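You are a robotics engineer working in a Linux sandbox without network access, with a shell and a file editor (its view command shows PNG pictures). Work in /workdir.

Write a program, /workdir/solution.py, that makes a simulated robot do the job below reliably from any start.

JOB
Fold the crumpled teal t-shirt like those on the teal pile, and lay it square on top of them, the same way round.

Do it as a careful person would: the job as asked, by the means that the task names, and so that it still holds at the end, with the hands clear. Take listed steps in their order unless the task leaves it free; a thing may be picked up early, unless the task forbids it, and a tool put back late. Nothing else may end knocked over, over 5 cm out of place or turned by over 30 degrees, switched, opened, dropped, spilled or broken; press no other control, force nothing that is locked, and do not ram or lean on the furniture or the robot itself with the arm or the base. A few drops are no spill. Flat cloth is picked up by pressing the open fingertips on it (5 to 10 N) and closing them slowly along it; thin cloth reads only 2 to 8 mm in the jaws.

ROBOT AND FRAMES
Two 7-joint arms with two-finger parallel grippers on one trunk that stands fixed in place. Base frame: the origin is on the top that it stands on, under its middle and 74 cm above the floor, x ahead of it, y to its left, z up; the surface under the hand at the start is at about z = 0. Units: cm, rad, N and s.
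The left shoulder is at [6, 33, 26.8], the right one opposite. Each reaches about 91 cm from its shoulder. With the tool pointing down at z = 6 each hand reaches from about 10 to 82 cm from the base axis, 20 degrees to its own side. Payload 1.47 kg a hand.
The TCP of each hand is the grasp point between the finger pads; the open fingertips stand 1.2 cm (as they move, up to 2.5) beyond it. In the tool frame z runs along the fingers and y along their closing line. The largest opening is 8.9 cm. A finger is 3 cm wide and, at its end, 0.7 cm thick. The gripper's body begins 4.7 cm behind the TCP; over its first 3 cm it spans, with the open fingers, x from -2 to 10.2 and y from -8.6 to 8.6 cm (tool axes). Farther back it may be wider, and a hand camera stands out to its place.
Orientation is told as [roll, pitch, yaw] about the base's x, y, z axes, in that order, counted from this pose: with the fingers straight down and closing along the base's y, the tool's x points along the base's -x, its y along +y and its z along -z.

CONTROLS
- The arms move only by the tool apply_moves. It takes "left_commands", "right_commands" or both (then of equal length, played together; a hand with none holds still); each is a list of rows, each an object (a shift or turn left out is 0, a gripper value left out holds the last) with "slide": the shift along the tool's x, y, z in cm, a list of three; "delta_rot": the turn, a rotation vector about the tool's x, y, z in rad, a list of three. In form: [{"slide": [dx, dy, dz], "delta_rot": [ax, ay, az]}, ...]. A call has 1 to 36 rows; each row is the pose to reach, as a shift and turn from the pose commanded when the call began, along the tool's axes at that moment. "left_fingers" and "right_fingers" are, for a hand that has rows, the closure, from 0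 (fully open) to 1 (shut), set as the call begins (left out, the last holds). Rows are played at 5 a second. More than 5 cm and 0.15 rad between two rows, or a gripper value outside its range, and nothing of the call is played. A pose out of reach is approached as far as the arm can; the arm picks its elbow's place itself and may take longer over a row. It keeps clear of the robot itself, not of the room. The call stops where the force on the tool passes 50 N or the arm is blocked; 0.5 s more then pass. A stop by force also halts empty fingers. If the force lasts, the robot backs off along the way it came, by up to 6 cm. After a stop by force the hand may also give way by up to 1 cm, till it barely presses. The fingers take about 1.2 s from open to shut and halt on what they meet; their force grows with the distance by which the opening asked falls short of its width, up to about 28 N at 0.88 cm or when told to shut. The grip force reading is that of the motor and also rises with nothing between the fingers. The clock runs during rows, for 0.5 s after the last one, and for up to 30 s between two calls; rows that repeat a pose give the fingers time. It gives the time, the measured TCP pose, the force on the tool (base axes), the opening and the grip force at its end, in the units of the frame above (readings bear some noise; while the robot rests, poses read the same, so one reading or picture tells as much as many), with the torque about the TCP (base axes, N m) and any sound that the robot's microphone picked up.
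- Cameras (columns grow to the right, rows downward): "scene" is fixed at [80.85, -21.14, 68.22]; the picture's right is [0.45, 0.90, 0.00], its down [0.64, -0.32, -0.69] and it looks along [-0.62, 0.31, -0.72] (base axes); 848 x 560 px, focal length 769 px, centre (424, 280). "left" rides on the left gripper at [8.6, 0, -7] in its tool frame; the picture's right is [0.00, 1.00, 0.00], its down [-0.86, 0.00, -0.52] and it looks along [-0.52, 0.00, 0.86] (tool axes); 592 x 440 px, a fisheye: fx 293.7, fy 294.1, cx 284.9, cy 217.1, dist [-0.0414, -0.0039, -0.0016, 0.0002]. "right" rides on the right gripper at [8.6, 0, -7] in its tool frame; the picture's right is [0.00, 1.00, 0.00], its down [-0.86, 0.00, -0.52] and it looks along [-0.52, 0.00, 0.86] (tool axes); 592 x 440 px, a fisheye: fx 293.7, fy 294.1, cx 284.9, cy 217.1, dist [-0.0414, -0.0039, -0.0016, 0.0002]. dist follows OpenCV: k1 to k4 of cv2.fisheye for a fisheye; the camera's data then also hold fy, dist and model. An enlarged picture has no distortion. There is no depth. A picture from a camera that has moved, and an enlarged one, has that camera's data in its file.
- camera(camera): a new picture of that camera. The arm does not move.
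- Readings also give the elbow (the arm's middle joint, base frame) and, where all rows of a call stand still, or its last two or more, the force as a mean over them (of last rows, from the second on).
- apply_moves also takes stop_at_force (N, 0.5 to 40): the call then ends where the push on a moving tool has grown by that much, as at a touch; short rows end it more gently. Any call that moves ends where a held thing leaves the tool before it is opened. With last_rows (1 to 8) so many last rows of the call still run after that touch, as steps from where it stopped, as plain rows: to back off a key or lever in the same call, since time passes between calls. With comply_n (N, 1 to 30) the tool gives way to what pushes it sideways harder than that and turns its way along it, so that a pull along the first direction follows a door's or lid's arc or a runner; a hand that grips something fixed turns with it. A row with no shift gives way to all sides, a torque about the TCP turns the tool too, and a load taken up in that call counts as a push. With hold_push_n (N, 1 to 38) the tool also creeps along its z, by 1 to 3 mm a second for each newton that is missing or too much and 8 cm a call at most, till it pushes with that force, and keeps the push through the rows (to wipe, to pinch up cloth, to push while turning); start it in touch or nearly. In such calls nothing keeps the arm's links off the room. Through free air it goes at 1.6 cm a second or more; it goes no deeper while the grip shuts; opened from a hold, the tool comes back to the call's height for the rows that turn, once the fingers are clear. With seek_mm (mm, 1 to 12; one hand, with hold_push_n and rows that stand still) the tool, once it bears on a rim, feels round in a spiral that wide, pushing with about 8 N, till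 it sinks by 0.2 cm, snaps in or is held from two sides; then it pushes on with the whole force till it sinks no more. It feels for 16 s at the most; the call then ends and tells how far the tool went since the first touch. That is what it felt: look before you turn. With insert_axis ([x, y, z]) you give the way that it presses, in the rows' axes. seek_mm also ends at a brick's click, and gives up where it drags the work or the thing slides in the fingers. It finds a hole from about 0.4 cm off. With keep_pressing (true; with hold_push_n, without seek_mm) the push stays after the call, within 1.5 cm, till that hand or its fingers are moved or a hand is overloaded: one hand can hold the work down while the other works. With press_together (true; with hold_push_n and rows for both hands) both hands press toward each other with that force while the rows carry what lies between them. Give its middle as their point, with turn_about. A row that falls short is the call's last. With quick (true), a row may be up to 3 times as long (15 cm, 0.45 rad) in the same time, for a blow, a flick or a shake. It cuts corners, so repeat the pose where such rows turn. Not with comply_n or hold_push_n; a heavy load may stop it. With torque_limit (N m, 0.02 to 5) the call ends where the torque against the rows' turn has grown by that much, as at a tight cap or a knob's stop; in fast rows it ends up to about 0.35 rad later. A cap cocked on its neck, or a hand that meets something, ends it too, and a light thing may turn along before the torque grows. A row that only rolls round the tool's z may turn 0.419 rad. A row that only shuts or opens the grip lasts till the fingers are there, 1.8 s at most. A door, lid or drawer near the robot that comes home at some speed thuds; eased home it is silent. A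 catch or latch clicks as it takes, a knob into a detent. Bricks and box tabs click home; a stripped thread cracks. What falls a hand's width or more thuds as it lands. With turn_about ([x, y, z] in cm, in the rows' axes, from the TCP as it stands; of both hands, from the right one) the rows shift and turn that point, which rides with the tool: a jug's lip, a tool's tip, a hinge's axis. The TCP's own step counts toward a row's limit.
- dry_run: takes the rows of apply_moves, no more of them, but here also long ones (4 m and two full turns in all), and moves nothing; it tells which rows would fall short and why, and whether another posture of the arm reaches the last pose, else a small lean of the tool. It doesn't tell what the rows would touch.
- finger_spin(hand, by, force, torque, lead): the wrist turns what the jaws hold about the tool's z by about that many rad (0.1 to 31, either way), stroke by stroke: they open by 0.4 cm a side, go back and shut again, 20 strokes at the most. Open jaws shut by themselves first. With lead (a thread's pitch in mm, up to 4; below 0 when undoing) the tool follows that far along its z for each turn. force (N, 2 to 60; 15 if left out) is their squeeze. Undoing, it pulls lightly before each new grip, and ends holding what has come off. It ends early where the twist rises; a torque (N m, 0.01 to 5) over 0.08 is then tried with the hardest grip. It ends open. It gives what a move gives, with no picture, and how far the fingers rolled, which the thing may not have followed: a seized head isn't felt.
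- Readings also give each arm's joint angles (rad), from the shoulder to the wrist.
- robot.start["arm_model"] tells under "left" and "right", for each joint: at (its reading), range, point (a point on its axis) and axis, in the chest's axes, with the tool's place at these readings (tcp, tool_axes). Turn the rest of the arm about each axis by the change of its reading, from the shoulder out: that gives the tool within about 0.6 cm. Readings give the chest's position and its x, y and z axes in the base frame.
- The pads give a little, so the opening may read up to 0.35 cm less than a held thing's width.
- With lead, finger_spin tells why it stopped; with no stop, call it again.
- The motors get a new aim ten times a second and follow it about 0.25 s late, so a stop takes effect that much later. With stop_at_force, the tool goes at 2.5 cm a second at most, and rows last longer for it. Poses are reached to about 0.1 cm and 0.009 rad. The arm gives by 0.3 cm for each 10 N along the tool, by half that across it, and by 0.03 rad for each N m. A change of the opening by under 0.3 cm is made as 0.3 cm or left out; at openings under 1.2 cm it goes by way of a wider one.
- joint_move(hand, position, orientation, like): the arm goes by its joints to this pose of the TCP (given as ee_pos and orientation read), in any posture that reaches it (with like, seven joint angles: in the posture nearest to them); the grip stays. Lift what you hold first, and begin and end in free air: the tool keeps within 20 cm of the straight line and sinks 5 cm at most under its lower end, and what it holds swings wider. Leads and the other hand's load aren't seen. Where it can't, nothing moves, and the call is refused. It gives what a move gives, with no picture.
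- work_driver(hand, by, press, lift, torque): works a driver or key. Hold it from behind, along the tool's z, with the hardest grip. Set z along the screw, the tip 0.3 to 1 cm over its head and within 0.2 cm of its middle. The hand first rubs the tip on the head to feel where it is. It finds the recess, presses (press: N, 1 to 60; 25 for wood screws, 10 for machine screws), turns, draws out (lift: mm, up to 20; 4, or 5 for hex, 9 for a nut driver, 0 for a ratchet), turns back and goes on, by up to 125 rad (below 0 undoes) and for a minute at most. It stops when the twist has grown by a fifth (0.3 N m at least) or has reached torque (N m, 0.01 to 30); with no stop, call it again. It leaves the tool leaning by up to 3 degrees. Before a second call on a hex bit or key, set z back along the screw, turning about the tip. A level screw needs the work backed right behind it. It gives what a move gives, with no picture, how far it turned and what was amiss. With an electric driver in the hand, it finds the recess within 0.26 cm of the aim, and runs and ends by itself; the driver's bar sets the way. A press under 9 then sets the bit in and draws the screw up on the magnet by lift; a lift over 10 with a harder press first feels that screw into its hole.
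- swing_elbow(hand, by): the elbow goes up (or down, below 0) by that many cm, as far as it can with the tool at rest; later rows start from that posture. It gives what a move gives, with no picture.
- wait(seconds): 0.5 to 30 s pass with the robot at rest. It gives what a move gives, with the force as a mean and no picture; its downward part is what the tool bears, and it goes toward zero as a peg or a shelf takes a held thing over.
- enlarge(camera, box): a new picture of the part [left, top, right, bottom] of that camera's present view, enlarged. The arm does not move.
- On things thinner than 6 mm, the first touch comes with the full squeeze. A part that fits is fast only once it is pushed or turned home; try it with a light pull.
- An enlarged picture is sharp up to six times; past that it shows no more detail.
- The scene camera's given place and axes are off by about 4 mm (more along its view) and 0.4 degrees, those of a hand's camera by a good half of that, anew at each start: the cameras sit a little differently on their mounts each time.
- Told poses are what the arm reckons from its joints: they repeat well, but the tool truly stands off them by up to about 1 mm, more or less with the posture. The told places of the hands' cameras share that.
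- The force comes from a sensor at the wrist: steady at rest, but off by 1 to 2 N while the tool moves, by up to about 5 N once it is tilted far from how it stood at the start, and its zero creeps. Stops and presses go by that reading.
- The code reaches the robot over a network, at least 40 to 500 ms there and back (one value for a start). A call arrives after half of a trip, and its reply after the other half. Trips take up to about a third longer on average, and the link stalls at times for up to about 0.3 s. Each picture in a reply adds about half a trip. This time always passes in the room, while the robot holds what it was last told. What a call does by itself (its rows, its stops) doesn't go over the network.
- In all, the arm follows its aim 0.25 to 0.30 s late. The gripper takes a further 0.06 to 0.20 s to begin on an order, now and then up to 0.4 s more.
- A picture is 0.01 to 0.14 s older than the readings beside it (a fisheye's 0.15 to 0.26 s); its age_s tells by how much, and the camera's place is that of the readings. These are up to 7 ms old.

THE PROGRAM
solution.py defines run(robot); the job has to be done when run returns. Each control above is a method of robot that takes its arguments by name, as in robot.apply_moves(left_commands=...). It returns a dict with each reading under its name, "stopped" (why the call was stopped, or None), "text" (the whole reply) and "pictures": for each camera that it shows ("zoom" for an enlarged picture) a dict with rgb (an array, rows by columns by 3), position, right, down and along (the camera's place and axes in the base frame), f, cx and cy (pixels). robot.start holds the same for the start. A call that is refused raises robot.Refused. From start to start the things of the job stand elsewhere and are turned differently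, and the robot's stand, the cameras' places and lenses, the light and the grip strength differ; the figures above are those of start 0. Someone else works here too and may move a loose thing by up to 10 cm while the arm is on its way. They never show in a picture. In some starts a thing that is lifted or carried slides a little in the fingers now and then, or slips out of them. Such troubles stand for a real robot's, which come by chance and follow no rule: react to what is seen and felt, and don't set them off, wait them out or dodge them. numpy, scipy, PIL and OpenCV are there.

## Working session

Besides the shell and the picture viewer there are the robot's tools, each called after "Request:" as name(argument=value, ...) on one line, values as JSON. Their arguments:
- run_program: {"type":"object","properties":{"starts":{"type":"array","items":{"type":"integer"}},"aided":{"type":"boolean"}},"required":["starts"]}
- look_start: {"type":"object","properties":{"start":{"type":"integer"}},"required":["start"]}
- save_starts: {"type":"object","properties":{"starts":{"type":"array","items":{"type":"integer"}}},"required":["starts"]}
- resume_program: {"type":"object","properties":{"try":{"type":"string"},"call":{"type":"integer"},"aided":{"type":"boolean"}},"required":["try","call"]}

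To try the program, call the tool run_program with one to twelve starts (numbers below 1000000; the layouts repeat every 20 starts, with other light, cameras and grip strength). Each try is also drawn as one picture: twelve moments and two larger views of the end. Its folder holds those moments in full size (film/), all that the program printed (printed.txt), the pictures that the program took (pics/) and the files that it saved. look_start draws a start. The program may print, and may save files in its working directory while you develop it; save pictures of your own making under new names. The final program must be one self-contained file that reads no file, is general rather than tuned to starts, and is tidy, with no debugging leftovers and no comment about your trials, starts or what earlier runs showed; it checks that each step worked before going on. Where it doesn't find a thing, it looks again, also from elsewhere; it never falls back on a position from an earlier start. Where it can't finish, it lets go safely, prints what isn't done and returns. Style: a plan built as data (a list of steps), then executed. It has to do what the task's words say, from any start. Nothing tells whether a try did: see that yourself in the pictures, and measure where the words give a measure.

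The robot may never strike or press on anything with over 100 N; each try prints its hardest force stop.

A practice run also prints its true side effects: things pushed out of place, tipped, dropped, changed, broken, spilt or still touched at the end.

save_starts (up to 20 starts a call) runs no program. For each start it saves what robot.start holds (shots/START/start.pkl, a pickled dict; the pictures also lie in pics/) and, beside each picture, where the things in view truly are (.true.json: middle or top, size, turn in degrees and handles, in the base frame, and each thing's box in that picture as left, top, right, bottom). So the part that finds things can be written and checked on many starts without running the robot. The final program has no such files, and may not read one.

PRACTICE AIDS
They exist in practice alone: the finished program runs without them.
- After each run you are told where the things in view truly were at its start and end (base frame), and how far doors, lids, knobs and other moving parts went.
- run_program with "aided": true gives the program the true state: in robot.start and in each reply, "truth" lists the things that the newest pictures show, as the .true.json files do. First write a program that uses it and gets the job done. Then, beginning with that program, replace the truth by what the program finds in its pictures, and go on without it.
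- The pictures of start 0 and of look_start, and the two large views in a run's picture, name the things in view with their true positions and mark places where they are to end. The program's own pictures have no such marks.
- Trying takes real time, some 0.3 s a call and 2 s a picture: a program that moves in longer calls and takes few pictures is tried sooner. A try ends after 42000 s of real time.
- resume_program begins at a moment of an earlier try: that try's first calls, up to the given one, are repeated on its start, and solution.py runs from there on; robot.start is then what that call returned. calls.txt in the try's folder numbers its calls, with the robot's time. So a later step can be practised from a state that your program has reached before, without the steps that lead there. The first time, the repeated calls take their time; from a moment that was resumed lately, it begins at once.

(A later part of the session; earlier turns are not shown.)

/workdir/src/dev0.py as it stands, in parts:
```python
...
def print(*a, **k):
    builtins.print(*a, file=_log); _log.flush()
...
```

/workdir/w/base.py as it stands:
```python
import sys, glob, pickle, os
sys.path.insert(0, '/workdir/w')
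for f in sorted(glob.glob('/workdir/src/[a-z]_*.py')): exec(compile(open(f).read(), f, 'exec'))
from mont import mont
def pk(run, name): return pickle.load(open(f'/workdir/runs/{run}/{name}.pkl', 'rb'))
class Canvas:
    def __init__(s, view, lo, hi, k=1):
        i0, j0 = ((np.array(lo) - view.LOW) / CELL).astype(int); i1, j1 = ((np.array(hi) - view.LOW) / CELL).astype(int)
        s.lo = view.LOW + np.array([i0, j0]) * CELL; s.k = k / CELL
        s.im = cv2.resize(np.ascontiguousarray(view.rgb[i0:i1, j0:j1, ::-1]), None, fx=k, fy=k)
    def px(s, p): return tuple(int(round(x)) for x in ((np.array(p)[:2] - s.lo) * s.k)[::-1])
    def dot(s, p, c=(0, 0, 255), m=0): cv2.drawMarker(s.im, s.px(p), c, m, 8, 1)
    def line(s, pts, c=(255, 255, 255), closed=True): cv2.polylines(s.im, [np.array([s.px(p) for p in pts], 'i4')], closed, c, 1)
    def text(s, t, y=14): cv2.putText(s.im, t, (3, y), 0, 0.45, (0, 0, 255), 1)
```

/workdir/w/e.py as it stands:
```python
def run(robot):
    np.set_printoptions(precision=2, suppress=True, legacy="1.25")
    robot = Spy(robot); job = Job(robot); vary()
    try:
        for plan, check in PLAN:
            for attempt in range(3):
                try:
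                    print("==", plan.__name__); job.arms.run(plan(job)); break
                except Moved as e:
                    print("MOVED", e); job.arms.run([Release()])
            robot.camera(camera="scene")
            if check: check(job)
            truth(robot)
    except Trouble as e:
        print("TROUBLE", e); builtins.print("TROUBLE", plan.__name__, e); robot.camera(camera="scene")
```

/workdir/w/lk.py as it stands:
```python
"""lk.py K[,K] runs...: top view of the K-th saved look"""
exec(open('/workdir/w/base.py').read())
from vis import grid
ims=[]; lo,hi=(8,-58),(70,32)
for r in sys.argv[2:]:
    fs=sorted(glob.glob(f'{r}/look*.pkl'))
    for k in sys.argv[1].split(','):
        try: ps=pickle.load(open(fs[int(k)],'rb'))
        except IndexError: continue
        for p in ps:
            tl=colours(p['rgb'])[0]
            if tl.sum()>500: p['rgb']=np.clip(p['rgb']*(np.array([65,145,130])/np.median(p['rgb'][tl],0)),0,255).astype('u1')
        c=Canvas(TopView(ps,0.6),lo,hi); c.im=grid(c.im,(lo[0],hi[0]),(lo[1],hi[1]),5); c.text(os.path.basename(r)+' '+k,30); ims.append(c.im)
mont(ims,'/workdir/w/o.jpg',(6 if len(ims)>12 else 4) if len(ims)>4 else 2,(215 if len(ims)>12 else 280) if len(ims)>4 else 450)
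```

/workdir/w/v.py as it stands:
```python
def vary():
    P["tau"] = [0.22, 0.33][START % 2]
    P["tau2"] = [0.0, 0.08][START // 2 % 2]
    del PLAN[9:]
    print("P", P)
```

Request:
run_program(starts=[46,48,49,51,52,53,54,55,60,61,62,67], aided=true)

```text
start 46: the program ran to its end; ended at 111 s after 80 calls; force stops 0; side effects: none; picture: runs/020_start46/film.png
truly, at the start (base frame, cm): teal t-shirt middle [49.4, -3.4, 2.0], its own corners (two of the hem, then the upper outer ends) [[62.5, -1.5, 0.2], [58.3, 1.5, 0.2], [57.7, -1.7, 0.5], [53.1, 2.7, 6.8]], the middle of its top edge [45.8, -27.9, 0.8], 26% lying open; folded teal t-shirt middle [47.0, 45.0, 2.9], turned 91.0 degrees; folded teal t-shirt middle [46.4, 45.7, 0.9], turned 89.0 degrees
truly, at the end (base frame, cm): teal t-shirt middle [44.6, -6.9, 0.9], its own corners (two of the hem, then the upper outer ends) [[46.0, -42.2, 1.2], [34.0, -40.1, 1.9], [42.2, 9.9, 2.7], [36.1, 10.8, 0.5]], the middle of its top edge [44.7, 22.0, 0.2], 45% lying open; folded teal t-shirt middle [47.0, 45.0, 2.9], turned 91.0 degrees

start 48: the program ran to its end; ended at 99 s after 84 calls; force stops 0; side effects: none; picture: runs/020_start48/film.png
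truly, at the start (base frame, cm): teal t-shirt middle [43.0, 5.1, 2.0], its own corners (two of the hem, then the upper outer ends) [[55.2, 10.2, 0.2], [50.4, 12.0, 0.2], [50.7, 8.8, 0.5], [45.1, 11.9, 6.8]], the middle of its top edge [45.5, -19.5, 0.8], 26% lying open; folded teal t-shirt middle [42.0, 49.9, 2.9], turned 91.0 degrees; folded teal t-shirt middle [41.4, 50.7, 0.9], turned 89.0 degrees
truly, at the end (base frame, cm): teal t-shirt middle [44.0, -4.8, 1.3], its own corners (two of the hem, then the upper outer ends) [[45.3, -41.3, 0.4], [33.2, -33.3, 1.7], [45.9, 11.3, 1.6], [37.4, 9.3, 0.5]], the middle of its top edge [44.4, 22.9, 0.2], 45% lying open

start 49: the program ran to its end; ended at 118 s after 86 calls; force stops 0; side effects: none; picture: runs/020_start49/film.png
truly, at the start (base frame, cm): teal t-shirt middle [47.6, -0.4, 2.0], its own corners (two of the hem, then the upper outer ends) [[60.8, -1.4, 0.2], [57.3, 2.4, 0.2], [56.1, -0.6, 0.5], [52.5, 4.7, 6.8]], the middle of its top edge [38.8, -23.6, 0.8], 26% lying open; folded teal t-shirt middle [47.0, 44.9, 2.9], turned 91.0 degrees; folded teal t-shirt middle [46.4, 45.7, 0.9], turned 89.0 degrees
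truly, at the end (base frame, cm): teal t-shirt middle [42.5, -3.8, 1.2], its own corners (two of the hem, then the upper outer ends) [[41.5, -40.3, 0.2], [26.2, -25.9, 0.2], [46.1, 15.1, 3.5], [41.7, 9.1, 2.7]], the middle of its top edge [46.4, 23.4, 0.2], 52% lying open; folded teal t-shirt middle [47.0, 44.9, 2.9], turned 91.0 degrees

start 51: the program ran to its end; ended at 103 s after 79 calls; force stops 0; side effects: none; picture: runs/020_start51/film.png
truly, at the start (base frame, cm): teal t-shirt middle [44.0, 2.6, 2.0], its own corners (two of the hem, then the upper outer ends) [[57.2, 3.2, 0.2], [53.3, 6.6, 0.2], [52.5, 3.5, 0.5], [48.2, 8.3, 6.8]], the middle of its top edge [38.1, -21.4, 0.8], 26% lying open; folded teal t-shirt middle [42.0, 44.9, 2.9], turned 91.0 degrees
truly, at the end (base frame, cm): teal t-shirt middle [43.8, -5.3, 0.9], its own corners (two of the hem, then the upper outer ends) [[48.1, -42.9, 0.5], [35.6, -35.7, 1.0], [44.5, 13.6, 3.3], [35.9, 11.5, 0.6]], the middle of its top edge [45.1, 23.1, 0.2], 46% lying open; folded teal t-shirt middle [42.0, 44.9, 2.9], turned 91.0 degrees

start 52: the program ran to its end; ended at 112 s after 79 calls; force stops 0; side effects: none; picture: runs/020_start52/film.png
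truly, at the start (base frame, cm): teal t-shirt middle [43.6, -1.8, 2.0], its own corners (two of the hem, then the upper outer ends) [[56.6, 0.2, 0.2], [52.4, 3.2, 0.2], [51.9, -0.1, 0.5], [47.2, 4.3, 6.8]], the middle of its top edge [40.2, -26.3, 0.8], 26% lying open; folded teal t-shirt middle [37.0, 44.9, 2.9], turned 91.0 degrees; folded teal t-shirt middle [36.4, 45.7, 0.9], turned 89.0 degrees
truly, at the end (base frame, cm): teal t-shirt middle [43.6, -6.2, 0.9], its own corners (two of the hem, then the upper outer ends) [[47.6, -42.0, 0.9], [39.8, -41.1, 2.0], [40.9, 11.7, 4.1], [36.3, 10.9, 0.7]], the middle of its top edge [42.7, 22.9, 0.2], 47% lying open; folded teal t-shirt middle [37.0, 44.9, 2.9], turned 91.0 degrees

start 53: the program ran to its end; ended at 109 s after 83 calls; force stops 0; side effects: none; picture: runs/020_start53/film.png
truly, at the start (base frame, cm): teal t-shirt middle [47.3, 2.7, 2.0], its own corners (two of the hem, then the upper outer ends) [[60.5, 3.3, 0.2], [56.6, 6.7, 0.1], [55.8, 3.6, 0.5], [51.5, 8.4, 6.8]], the middle of its top edge [41.4, -21.3, 0.8], 26% lying open; folded teal t-shirt middle [47.0, 45.0, 2.9], turned 91.0 degrees; folded teal t-shirt middle [46.4, 45.7, 0.9], turned 89.0 degrees
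truly, at the end (base frame, cm): teal t-shirt middle [45.0, -8.1, 0.8], its own corners (two of the hem, then the upper outer ends) [[47.4, -44.4, 1.9], [40.4, -40.8, 2.6], [41.6, 9.9, 2.8], [35.7, 9.6, 0.6]], the middle of its top edge [46.0, 21.4, 0.2], 46% lying open

start 54: the program ran to its end; ended at 105 s after 85 calls; force stops 0; side effects: none; picture: runs/020_start54/film.png
truly, at the start (base frame, cm): teal t-shirt middle [45.1, -3.2, 2.0], its own corners (two of the hem, then the upper outer ends) [[56.9, 2.8, 0.2], [52.0, 4.3, 0.2], [52.5, 1.0, 0.5], [46.7, 3.7, 6.8]], the middle of its top edge [49.5, -27.6, 0.8], 26% lying open; folded teal t-shirt middle [47.0, 44.9, 2.9], turned 91.0 degrees; folded teal t-shirt middle [46.4, 45.7, 0.9], turned 89.0 degrees
truly, at the end (base frame, cm): teal t-shirt middle [45.2, -7.9, 0.9], its own corners (two of the hem, then the upper outer ends) [[46.3, -43.6, 1.2], [40.0, -40.9, 1.9], [45.6, 8.5, 2.4], [36.7, 9.0, 0.6]], the middle of its top edge [43.2, 20.7, 0.2], 43% lying open

start 55: the program ran to its end; ended at 133 s after 82 calls; force stops 0; side effects: none; picture: runs/020_start55/film.png
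truly, at the start (base frame, cm): teal t-shirt middle [48.3, 0.2, 2.0], its own corners (two of the hem, then the upper outer ends) [[61.4, 2.3, 0.2], [57.1, 5.3, 0.2], [56.7, 2.0, 0.5], [51.9, 6.3, 6.8]], the middle of its top edge [45.2, -24.4, 0.8], 26% lying open
truly, at the end (base frame, cm): teal t-shirt middle [44.5, -6.3, 1.0], its own corners (two of the hem, then the upper outer ends) [[49.4, -43.4, 1.3], [40.2, -40.9, 1.4], [41.9, 10.0, 4.0], [35.9, 10.4, 0.8]], the middle of its top edge [43.3, 23.0, 0.2], 44% lying open

start 60: the program ran to its end; ended at 97 s after 79 calls; force stops 0; side effects: none; picture: runs/020_start60/film.png
truly, at the start (base frame, cm): teal t-shirt middle [47.2, 4.0, 2.0], its own corners (two of the hem, then the upper outer ends) [[60.3, 6.1, 0.2], [56.1, 9.0, 0.2], [55.6, 5.8, 0.5], [50.9, 10.1, 6.8]], the middle of its top edge [44.0, -20.5, 0.8], 26% lying open; folded teal t-shirt middle [47.0, 45.0, 2.9], turned 91.0 degrees
truly, at the end (base frame, cm): teal t-shirt middle [44.8, -5.9, 0.9], its own corners (two of the hem, then the upper outer ends) [[47.6, -42.1, 1.1], [39.0, -36.7, 2.3], [43.3, 7.6, 2.6], [37.3, 11.1, 1.0]], the middle of its top edge [43.9, 22.8, 0.2], 46% lying open; folded teal t-shirt middle [47.0, 45.0, 2.9], turned 91.0 degrees

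start 61: the program ran to its end; ended at 100 s after 81 calls; force stops 0; side effects: none; picture: runs/020_start61/film.png
truly, at the start (base frame, cm): teal t-shirt middle [46.5, -11.9, 2.0], its own corners (two of the hem, then the upper outer ends) [[59.4, -9.2, 0.2], [55.0, -6.4, 0.2], [54.7, -9.7, 0.5], [49.8, -5.6, 6.8]], the middle of its top edge [44.5, -36.6, 0.8], 26% lying open; folded teal t-shirt middle [42.0, 34.9, 2.9], turned 91.0 degrees; folded teal t-shirt middle [41.4, 35.7, 0.9], turned 89.0 degrees
truly, at the end (base frame, cm): teal t-shirt middle [45.1, -15.9, 0.8], its own corners (two of the hem, then the upper outer ends) [[47.0, -52.2, 1.1], [37.9, -49.8, 2.4], [43.9, 4.9, 1.9], [36.5, 1.7, 0.6]], the middle of its top edge [46.0, 13.5, 0.2], 48% lying open; folded teal t-shirt middle [42.0, 34.9, 2.9], turned 91.0 degrees

start 62: the program ran to its end; ended at 149 s after 85 calls; force stops 0; side effects: none; picture: runs/020_start62/film.png
truly, at the start (base frame, cm): teal t-shirt middle [48.5, 1.2, 2.0], its own corners (two of the hem, then the upper outer ends) [[61.0, 5.4, 0.2], [56.3, 7.6, 0.2], [56.4, 4.4, 0.5], [51.0, 7.8, 6.8]], the middle of its top edge [49.3, -23.5, 0.8], 26% lying open; folded teal t-shirt middle [47.0, 45.0, 2.9], turned 91.0 degrees; folded teal t-shirt middle [46.4, 45.7, 0.9], turned 89.0 degrees
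truly, at the end (base frame, cm): teal t-shirt middle [44.7, -8.1, 0.9], its own corners (two of the hem, then the upper outer ends) [[43.3, -42.9, 1.4], [37.6, -43.0, 2.2], [44.1, 7.6, 2.2], [36.1, 10.0, 1.3]], the middle of its top edge [43.5, 21.3, 0.2], 45% lying open

start 67: the program ran to its end; ended at 115 s after 80 calls; force stops 0; side effects: none; picture: runs/020_start67/film.png
truly, at the start (base frame, cm): teal t-shirt middle [49.2, -9.0, 2.0], its own corners (two of the hem, then the upper outer ends) [[62.4, -8.9, 0.2], [58.7, -5.4, 0.2], [57.7, -8.5, 0.5], [53.7, -3.5, 6.8]], the middle of its top edge [42.3, -32.8, 0.8], 26% lying open; folded teal t-shirt middle [47.0, 35.0, 2.9], turned 91.0 degrees; folded teal t-shirt middle [46.4, 35.7, 0.9], turned 89.0 degrees
truly, at the end (base frame, cm): teal t-shirt middle [44.8, -14.7, 0.9], its own corners (two of the hem, then the upper outer ends) [[46.8, -51.3, 1.3], [43.6, -45.8, 1.3], [45.0, 2.5, 3.5], [36.9, 1.6, 1.0]], the middle of its top edge [43.3, 13.7, 0.2], 43% lying open; folded teal t-shirt middle [47.0, 35.0, 2.9], turned 91.0 degrees
```

```bash
cd /workdir; sed -i 's/4 if len(ims)>4 else 2,280 if len(ims)>4 else 450/(6 if len(ims)>12 else 4) if len(ims)>4 else 2,(215 if len(ims)>12 else 280) if len(ims)>4 else 450/' w/lk.py; python3 w/lk.py 1,2,3 runs/020_*
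```

```text
(no output)
```

View /workdir/w/o.jpg

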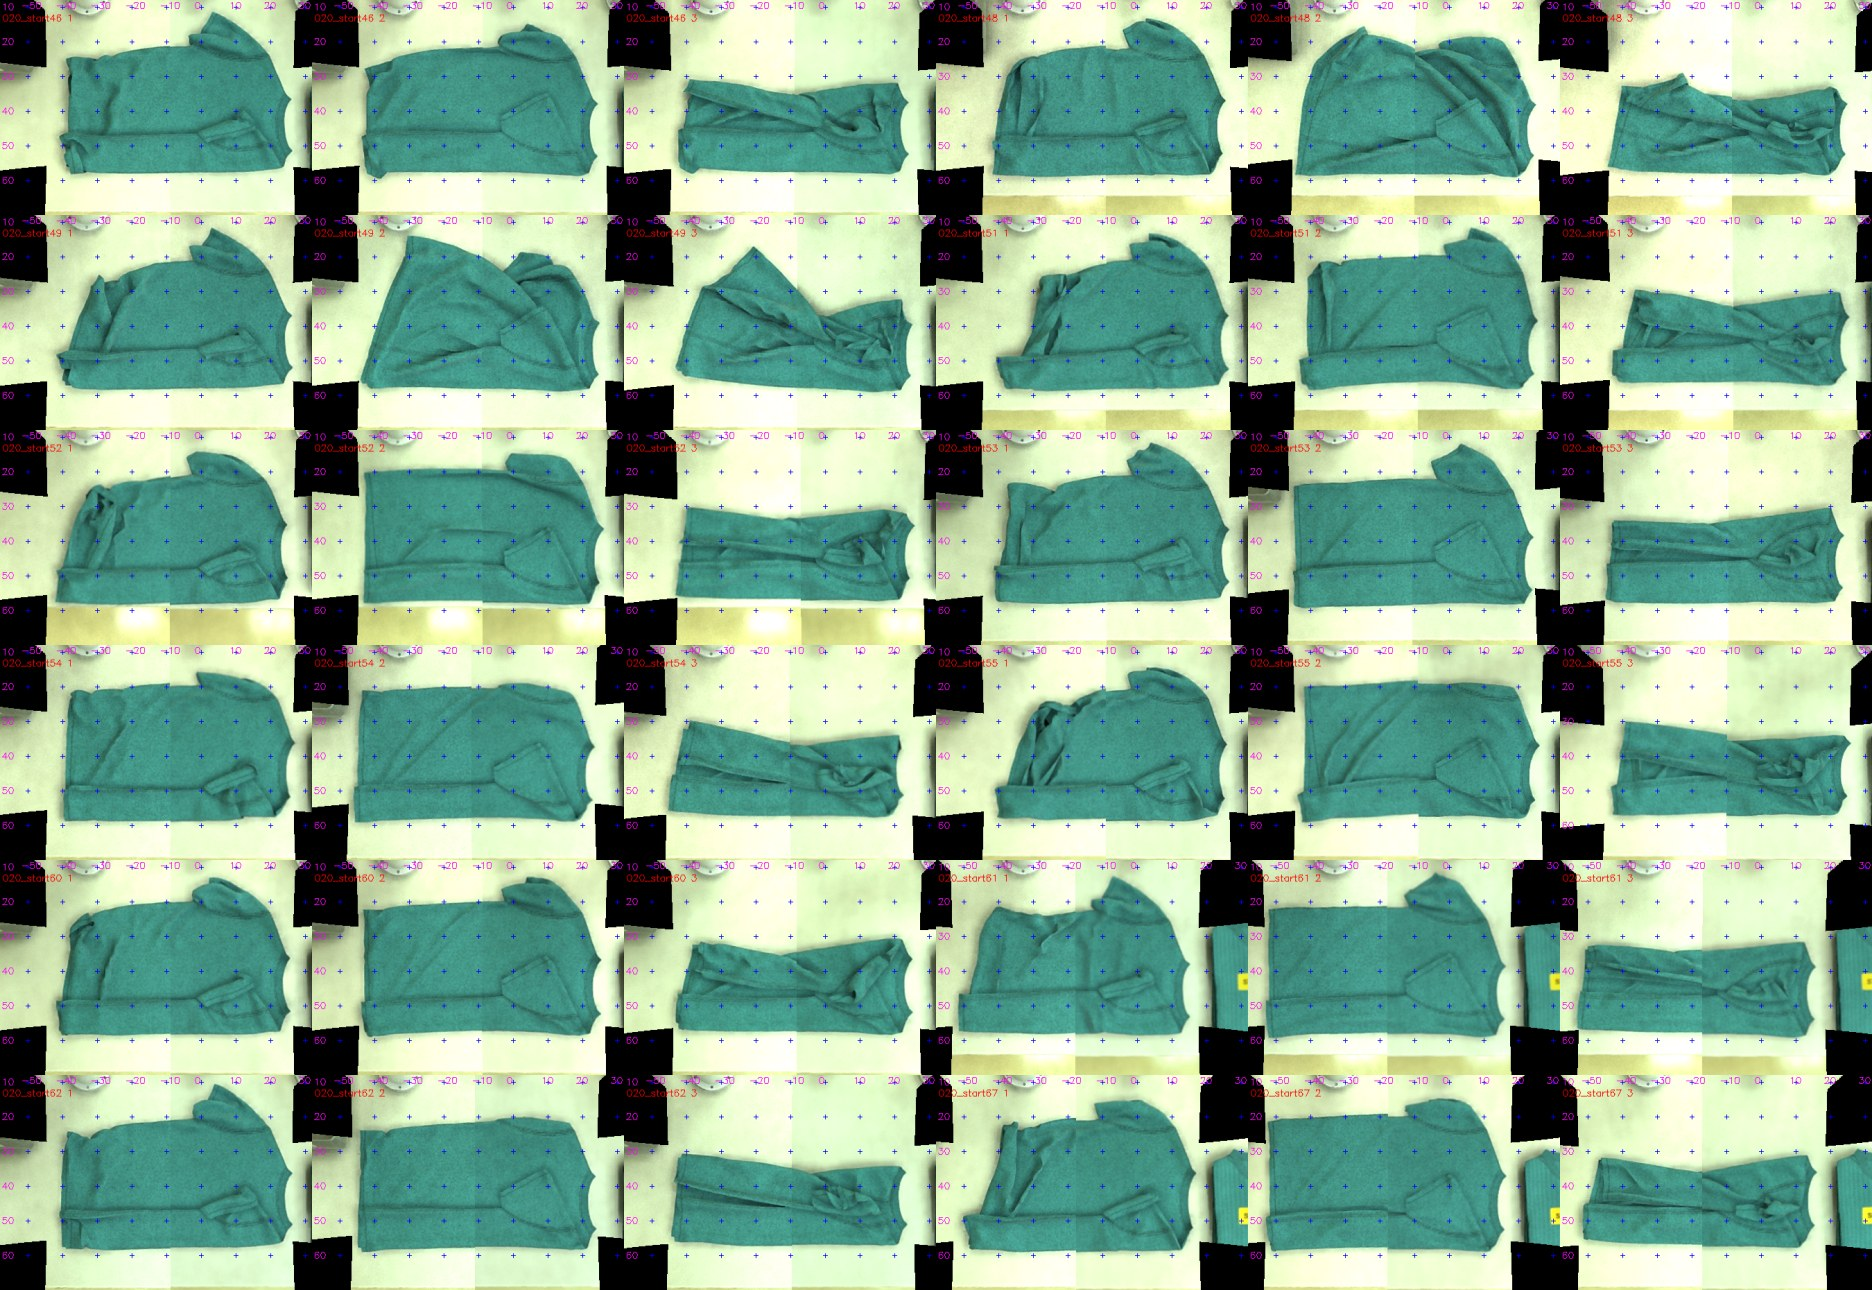

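```bash
cd /workdir; cat > w/st.py <<'EOF'
"""st.py STAGE ROWS runs...: compact log rows of a stage"""
import sys,re
stage,rows=sys.argv[1],sys.argv[2]
for r in sys.argv[3:]:
    t=open(r+'/log.txt').read()
    for part in t.split('== ')[1:]:
        if not part.startswith(stage): continue
        L=[l for l in part.split('\n') if l.startswith('#')]
        out=[]
        for k in (range(len(L)) if rows=='all' else map(int,rows.split(','))):
            try: l=L[k]
            except IndexError: continue
            m=re.findall(r'([-\d.]+),([-\d.]+),([-\d.]+) o\S+ F[-\d.]+,([-\d.]+),([-\d.]+) w([\d.]+) g(\d+)',l)
            out.append(' '.join(f'({float(x):.0f},{float(y):.0f},{z}) F{float(fz):.0f} w{w} g{g}' for x,y,z,fy,fz,w,g in m)+(' REACH' if 'reach' in l else '')+(' STOP' if 'stopped' in l else ''))
        print(r.split('start')[1],len(L),' / '.join(out))
EOF
python3 w/st.py take_far 2,-1 runs/020_*; grep -c "reach" runs/020_*/log.txt | cut -c15- | tr '\n' ' '; grep -h reach runs/020_*/log.txt | sed 's/.*hand out of reach, approached as far as the arm can//' | cut -c1-90 | sed -E 's/[0-9.]+//g' | sort | uniq -c; grep -E "^(==|#)" runs/020_start62/log.txt | awk '{printf "%s %s, ", $2, ($1=="=="?"":$3)}'
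```

```text
46 8 (56,22,2.9) F3 w0.4 g24 (57,-37,3.0) F6 w0.35 g24 / (16,27,52.3) F-1 w0.4 g24 (16,-36,56.5) F-1 w0.32 g24
48 8 (57,20,2.9) F3 w0.4 g28 (58,-39,2.8) F3 w0.29 g28 / (16,22,52.1) F-1 w0.4 g28 (16,-42,52.1) F-0 w0.24 g28
49 8 (56,22,2.9) F3 w0.4 g27 (57,-37,2.9) F4 w0.27 g28 / (16,23,51.9) F-1 w0.4 g28 (16,-40,52.0) F-0 w0.23 g28
51 7 (56,22,2.8) F3 w0.41 g28 (58,-36,3.0) F5 w0.41 g28 / (16,26,52.1) F-1 w0.41 g28 (16,-34,56.5) F-1 w0.35 g28
52 8 (57,21,3.0) F3 w0.4 g28 (57,-40,2.9) F3 w0.32 g28 / (16,23,52.1) F-1 w0.4 g28 (16,-41,52.1) F-0 w0.29 g28
53 8 (56,22,2.8) F4 w0.39 g25 (57,-38,3.0) F4 w0.53 g25 / (16,23,52.1) F-1 w0.39 g25 (16,-42,52.0) F-1 w0.45 g25
54 10 (57,21,2.8) F3 w0.43 g20 (58,-37,2.9) F5 w0.36 g20 / (16,26,52.0) F-0 w0.4 g19 (16,-38,56.7) F-1 w0.36 g20
55 8 (58,21,2.9) F3 w0.32 g28 (57,-38,2.9) F3 w0.35 g28 / (16,27,52.0) F-0 w0.32 g28 (16,-35,56.7) F-1 w0.32 g28
60 7 (57,21,2.9) F3 w0.36 g28 (57,-39,2.9) F3 w0.48 g28 / (16,22,52.0) F-0 w0.36 g28 (16,-41,52.1) F-1 w0.48 g27
61 8 (57,11,2.9) F4 w0.38 g29 (56,-49,2.9) F3 w0.38 g28 / (16,14,52.1) F-1 w0.35 g28 (16,-50,52.2) F-1 w0.38 g28
62 9 (56,22,2.9) F4 w0.4 g25 (57,-38,2.9) F6 w0.32 g25 / (16,27,52.0) F-1 w0.4 g25 (16,-38,56.6) F-1 w0.32 g24
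67 8 (58,12,2.8) F2 w0.4 g20 (58,-46,2.9) F4 w0.48 g20 / (16,17,52.0) F-1 w0.36 g20 (16,-44,56.6) F-1 w0.48 g20
46/log.txt:0 48/log.txt:0 49/log.txt:0 51/log.txt:0 52/log.txt:0 53/log.txt:0 54/log.txt:0 55/log.txt:0 60/log.txt:0 61/log.txt:0 62/log.txt:0 67/log.txt:0 survey , t=3 joint, t=5 joint, t=8 apply, t=11 apply, t=14 apply, take_cuff , t=19 apply, t=23 apply, t=27 apply, t=30 apply, t=34 apply, t=37 apply, t=39 apply, t=42 apply, take_hem , t=46 apply, t=47 apply, t=50 apply, hang , t=55 apply, t=56 apply, t=58 apply, lay_out , t=62 apply, t=68 apply, t=74 apply, t=76 apply, t=78 apply, t=82 apply, take_far_side , t=86 apply, t=90 apply, t=92 apply, t=97 apply, t=99 apply, t=100 apply, t=101 apply, t=102 apply, t=104 apply, lay_again , t=110 apply, t=112 apply, t=113 apply, t=117 apply, t=120 apply, raise_near_side , t=125 apply, t=128 apply, t=130 apply, t=132 apply, t=134 apply, t=135 apply, t=137 apply, fold_near_side , t=140 apply, t=142 apply, t=144 apply, t=148 apply, 
```

```bash
cd /workdir; ls; cat mk.sh; wc -l src/*.py w/v.py w/e.py; cat src/a_head.py src/b_poses.py
```

```text
mk.sh
pics
runs
shots
solution.py
src
start0
w
cd /workdir; cat src/[a-z]_*.py src/dev0.py w/v.py w/e.py > solution.py; python3 -m pyflakes solution.py 2>/dev/null; python3 -c "import ast;ast.parse(open('solution.py').read())"
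   22 src/a_head.py
  140 src/b_poses.py
  193 src/c_arms.py
  132 src/d_see.py
   25 src/dev0.py
   97 src/e_read.py
  282 src/f_job.py
    5 w/v.py
   15 w/e.py
  911 total
"""Fold the crumpled teal t-shirt and lay it square on the teal pile.

The shirt is hung up by a cuff and the hem corner below it, and laid face down beside the pile.
Both sides are folded in and the hem is folded up. The packet is then lifted by its fold, which
turns it face up as it is laid on the pile. Lengths are in cm, in the base frame.
"""
from dataclasses import dataclass

import cv2
import numpy as np
from scipy.ndimage import map_coordinates
from scipy.spatial.transform import Rotation


class Trouble(Exception):
    """A step did not work."""


class Moved(Trouble):
    """The shirt is no longer where it was seen."""


# ------------------------------------------------------------------ poses
HANDS = ("left", "right")
SIDE = {"left": 1, "right": -1}
SHOULDER = {hand: np.array([6.0, 33.0 * side, 26.8]) for hand, side in SIDE.items()}
EASY_POSTURE = {"left": [0.5, -0.4, -0.1, 2.1, 0.2, 1.3, -1.2], "right": [0.2, -0.4, -0.2, 2.1, 0.0, 1.5, -1.5]}
DOWN = np.diag([-1.0, 1.0, -1.0])              # the tool's axes at zero roll, pitch and yaw
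UP = np.array([0.0, 0.0, 1.0])
CAMERA = np.array([8.6, 0.0, -7.0])            # in the tool frame
WIDEST = 8.9
TIPS = 2.5                                     # shut fingertips beyond the TCP
WRIST = 24.7                                   # behind the TCP
ARM = 62.5                                     # from shoulder to wrist, nearly straight
HAND_BALLS = np.array([[0, 0, 0, 3], [0, 3, -8, 4.5], [0, -3, -8, 4.5], [*CAMERA, 2.3], [0, 0, -17, 5.5]])


def unit(v):
    return np.asarray(v, float) / np.linalg.norm(v)


def left_of(v):
    return np.array([-v[1], v[0]])


def heading(v):
    return np.arctan2(v[1], v[0])


def xyz(xy, z):
    return np.array([xy[0], xy[1], z], float)


def turn(rotvec):
    return Rotation.from_rotvec(rotvec).as_matrix()


def upright(yaw):
    return turn(UP * yaw) @ DOWN


def closing_along(hand, line):
    """Upright axes whose fingers close along a level line, in the range that the wrist likes."""
    yaw = (heading(line) - np.pi / 2) * SIDE[hand] % np.pi
    return upright(yaw * SIDE[hand])


def lean(axes, toward, angle):
    """Tip the fingers toward a level direction."""
    return turn(np.cross(unit(xyz(toward, 0)), UP) * angle) @ axes


def strain(hand, tcp, axes):
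    """How far from the shoulder the wrist has to be for this pose."""
    way = tcp - WRIST * axes[:, 2] - SHOULDER[hand]
    along = way @ axes[:, 2]
    return np.hypot(along, np.linalg.norm(way - along * axes[:, 2]) - 7.6)


def tips_at(hand, point, axes, toward=None):
    """The pose with the shut fingertips at a point, leaning as far as the arm's reach demands."""
    toward = point - SHOULDER[hand] if toward is None else toward
    for angle in np.arange(0, 1.01, 0.02):
        leaning = lean(axes, toward, angle)
        tcp = point - TIPS * leaning[:, 2]
        if strain(hand, tcp, leaning) <= ARM:
            break
    while tcp[2] < 22 and np.linalg.norm((tcp - WRIST * leaning[:, 2] - SHOULDER[hand])[:2]) < 25 and leaning[2, 2] < -0.8:
        leaning = lean(leaning, SHOULDER[hand] - point, 0.02)
        tcp = point - TIPS * leaning[:, 2]
    return tcp, leaning


def reaches(hand, point, axes):
    return strain(hand, *tips_at(hand, point, axes)) <= ARM


def arc(hand, start, end, axes, tilt, z, rise=0.8):
    """Poses that swing the fingertips over a fold line; z holds the first and last height."""
    radius, way = np.linalg.norm(end - start) / 2, []
    for part in np.linspace(0, 1, 9)[1:]:
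        place = start + (end - start) * (1 - np.cos(np.pi * part)) / 2
        height = np.interp(part, [0, 0.5], z) + rise * radius * np.sin(np.pi * part)
        way.append(tips_at(hand, xyz(place, height), lean(axes, start - end, tilt * part)))
    return way


def pinch_pose(hand, xy, axes, opening, floor):
    """The pose with the open fingertips astride a place and the lowest of them at a height."""
    sideways = left_of(axes[:2, 1])
    sideways = sideways * np.sign(sideways @ (xy - SHOULDER[hand][:2]))
    _, axes = tips_at(hand, xyz(xy, floor + 0.5), axes, sideways)
    beyond = np.interp(opening, [2.7, 4.0, 5.3, 7.1, WIDEST], [TIPS, 2.4, 2.25, 1.85, 1.2])
    drop = abs(axes[2, 1]) * (opening / 2 + 0.5) + abs(axes[2, 0]) * 1.2
    return xyz(xy, floor + drop) - beyond * axes[:, 2], axes


def rows_through(starts, ways, step):
    """Cut each hand's way into equally many rows that are short enough to be played."""
    rows = {hand: [starts[hand]] for hand in ways}
    for goals in zip(*ways.values()):
        legs = {}
        for hand, (tcp, axes) in zip(ways, goals):
            here, now = rows[hand][-1]
            legs[hand] = here, now, tcp - here, Rotation.from_matrix(axes @ now.T).as_rotvec()
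        count = max(max(np.linalg.norm(shift) / step, np.linalg.norm(spin) / 0.13) for _, _, shift, spin in legs.values())
        for part in np.linspace(0, 1, int(count) + 2)[1:]:
            for hand, (here, now, shift, spin) in legs.items():
                rows[hand].append((here + shift * part, turn(spin * part) @ now))
    return {hand: way[1:] for hand, way in rows.items()}


def hand_gap(one, other):
    """The free space between two hands in these poses."""
    a, b = (tcp + HAND_BALLS[:, :3] @ axes.T for tcp, axes in (one, other))
    return (np.linalg.norm(a[:, None] - b, axis=2) - HAND_BALLS[:, 3] - HAND_BALLS[:, 3:]).min()


@dataclass
class Frame:
    """Level axes on the table: u across the shirt, v along it toward its collar."""
    origin: np.ndarray
    u: np.ndarray

    @property
    def v(self):
        return left_of(self.u)

    def place(self, a, b):
        return self.origin + a * self.u + b * self.v

    def local(self, xy):
        return (xy - self.origin) @ np.column_stack([self.u, self.v])

    def axes(self, hand):
        """Upright, closing along u, with the camera on the side of the other hand."""
        return upright(heading(self.u) + SIDE[hand] * np.pi / 2)


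BASE = Frame(np.zeros(2), np.array([1.0, 0.0]))
```

```bash
cd /workdir; cat src/c_arms.py
```

```text
# ------------------------------------------------------------------ arms
class Arms:
    """The robot's controls in terms of base-frame poses, with a watch on what the hands hold."""

    def __init__(self, robot):
        self.robot = robot
        self.state = robot.start
        self.holding = set()

    def pose(self, hand):
        angles = self.state[hand + "_orientation"]
        return np.array(self.state[hand + "_ee_pos"], float), Rotation.from_euler("xyz", angles).as_matrix() @ DOWN

    def tips(self, hand):
        tcp, axes = self.pose(hand)
        return tcp + TIPS * axes[:, 2]

    def has_cloth(self, hand):
        return self.state[hand + "_gripper_width"] > 0.05

    def play(self, rows, opening=None):
        """One call of apply_moves; rows maps hands to lists of poses."""
        poses = [rows.get(hand) or [self.pose(hand)] * max(map(len, rows.values())) for hand in HANDS]
        gap_now = hand_gap(*map(self.pose, HANDS))
        if min(map(hand_gap, *poses)) < min(0.5, gap_now - 0.1):
            raise Trouble("the hands would meet")
        call = {}
        for hand, way in rows.items():
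            tcp, axes = self.pose(hand)
            call[hand + "_commands"] = [{"slide": (axes.T @ (p - tcp)).tolist(),
                                         "delta_rot": Rotation.from_matrix(axes.T @ r).as_rotvec().tolist()} for p, r in way]
            if opening is not None:
                call[hand + "_fingers"] = 1 - opening / WIDEST
        self.state = self.robot.apply_moves(**call)
        lost = {hand for hand in self.holding if not self.has_cloth(hand)}
        self.holding -= lost
        if lost:
            raise Trouble("the cloth slipped out of the " + " and ".join(sorted(lost)) + " hand")
        if self.state["stopped"]:
            raise Trouble("a move was stopped: " + str(self.state["stopped"]))

    def move(self, ways, opening=None, step=4.5, rest=0):
        """Take the hands through their lists of poses; a row that falls short is passed over."""
        misses = 0
        while True:
            rows = rows_through({hand: self.pose(hand) for hand in ways}, ways, step)
            rows = {hand: way + way[-1:] * rest for hand, way in rows.items()}
            count = len(next(iter(rows.values())))
            self.play({hand: way[:36] for hand, way in rows.items()}, opening)
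            done = min(count, 36)
            if "out of reach" in self.state["text"]:
                misses += 1
                off = np.max([[np.linalg.norm(p - self.pose(hand)[0]) for p, _ in way[:36]] for hand, way in rows.items()], 0)
                done = len(off) - np.argmin(off[::-1])
                if off.min() > 3 or misses > 5:
                    raise Trouble("a pose is out of reach")
            if done >= count - rest:
                return
            ways = {hand: way[done:count - rest] for hand, way in rows.items()}
            opening, step = None, step + 0.1

    def grip(self, hands, opening, rows):
        self.play({hand: [self.pose(hand)] * rows for hand in hands}, opening)

    def unwind(self, hand):
        """Take an empty hand by its joints to an easy posture."""
        tcp, axes = self.pose(hand)
        way = tcp[:2] - SHOULDER[hand][:2]
        place = SHOULDER[hand][:2] + unit(way) * np.clip(np.linalg.norm(way), 35, 55)
        if tcp[2] < 24:
            self.move({hand: [(xyz(tcp, 25), axes)]})
        self.state = self.robot.joint_move(hand=hand, position=[*place, 32.0], like=EASY_POSTURE[hand],
                                           orientation=[0, 0, SIDE[hand] * np.pi / 2])

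    def awkward(self, hand):
        joints = self.state[hand + "_joint angles"]
        return abs(joints[4]) > 1.6 or not 0 < joints[5] < 2.6

    def picture(self, hand):
        return self.robot.camera(camera=hand)["pictures"][hand]

    def close_up(self, hand, point, half):
        """An enlarged picture of what lies within `half` of a point."""
        whole = self.picture(hand)
        u, v = project(whole, point)
        size = half * whole["f"] / np.linalg.norm(point - whole["position"])
        box = np.clip([u - size, v - size, u + size, v + size], 0, whole["rgb"].shape[1::-1] * 2)
        return self.robot.enlarge(camera=hand, box=box.astype(int).tolist())["pictures"]["zoom"]

    def hover(self, spots, frame, height=38):
        """Hold the open hands' cameras over places on the table, as near as they reach."""
        ways = {}
        for hand, spot in spots.items():
            if self.awkward(hand):
                self.unwind(hand)
            axes = lean(frame.axes(hand), -SIDE[hand] * frame.v, 0.35)
            tcp = xyz(spot - (axes @ CAMERA)[:2], height)
            while strain(hand, tcp, axes) > ARM - 1:
                tcp = tcp - xyz(unit((tcp - SHOULDER[hand])[:2]), 0)
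            ways[hand] = [(tcp, axes)]
        self.move(ways, WIDEST, rest=1)

    def look(self, spots, frame):
        self.hover(spots, frame)
        return [self.picture(hand) for hand in spots]

    def run(self, steps):
        for step in steps:
            step.do(self)


@dataclass
class Move:
    """Take the hands through lists of poses."""
    ways: dict
    opening: float = None
    step: float = 4.5
    rest: int = 0

    def do(self, arms):
        arms.move(self.ways, self.opening, self.step, self.rest)


@dataclass
class Pinch:
    """Come down on the cloth and shut the fingers, again if they catch nothing or too much."""
    spots: dict                                # hand: (place, tool axes)
    opening: float
    floor: float = 0.05                        # the height of the lowest fingertip
    deeper: float = 0.15
    thickest: float = 2.0
    sweep: tuple = (0, 0, 0)                   # the hands' shift as they shut, so that one finger stands still
    shirt: object = None                       # as it was seen; it must still lie there

    def do(self, arms):
        floor = dict.fromkeys(self.spots, self.floor)
        for attempt in range(4):
            opening = self.opening + attempt / 2
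            poses = {hand: pinch_pose(hand, xy, axes, opening, floor[hand])
                     for hand, (xy, axes) in self.spots.items() if hand not in arms.holding}
            if attempt:
                arms.grip(poses, opening, 1)
            arms.move({hand: [(tcp + 5 * UP, axes)] for hand, (tcp, axes) in poses.items()}, opening, rest=1)
            if self.shirt and not all(self.shirt.still_in(arms.picture(hand)) for hand in poses):
                raise Moved("the shirt has been moved")
            arms.move({hand: [pose] for hand, pose in poses.items()}, step=3)
            arms.play({hand: [(tcp + np.multiply(self.sweep, part), axes) for part in (0.6, 1, 1, 1, 1)]
                       for hand, (tcp, axes) in poses.items()}, 0)
            weak = [hand for hand in poses if arms.has_cloth(hand) and arms.state[hand + "_grip_force"] < 15]
            if weak:
                arms.grip(weak, 0, 3)
            for hand in poses:
                if not arms.has_cloth(hand):
                    floor[hand] -= self.deeper
                elif arms.state[hand + "_gripper_width"] > self.thickest and attempt < 3:
                    floor[hand] += 0.7 * self.deeper
                else:
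                    arms.holding.add(hand)
            if arms.holding >= set(self.spots):
                return
        raise Trouble("the fingers did not catch the cloth")


@dataclass
class Tauten:
    """Draw the hands apart till the pull of the cloth between them has grown by so much."""
    pull: float
    shares: tuple = (1, 1)                     # cm a step, for the left and the right hand
    most: int = 8

    def do(self, arms):
        line = unit(xyz(arms.pose("left")[0] - arms.pose("right")[0], 0))
        pulls = []
        for _ in range(self.most):
            pulls.append(np.subtract(arms.state["right_ft_force"], arms.state["left_ft_force"]) @ line / 2)
            if pulls[-1] - min(pulls) > self.pull:
                return
            arms.move({hand: [(arms.pose(hand)[0] + SIDE[hand] * share * line, arms.pose(hand)[1])]
                       for hand, share in zip(HANDS, self.shares)})


@dataclass
class Release:
    """Open the fingers a little, draw them out of the cloth and rise."""
    hands: tuple = HANDS

    def do(self, arms):
        arms.holding -= set(self.hands)
        arms.grip(self.hands, 3.1, 2)
        poses = {hand: arms.pose(hand) for hand in self.hands}
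        arms.move({hand: [(tcp - 4 * axes[:, 2] + rise * UP, axes) for rise in (0.5, 8)] for hand, (tcp, axes) in poses.items()})
```

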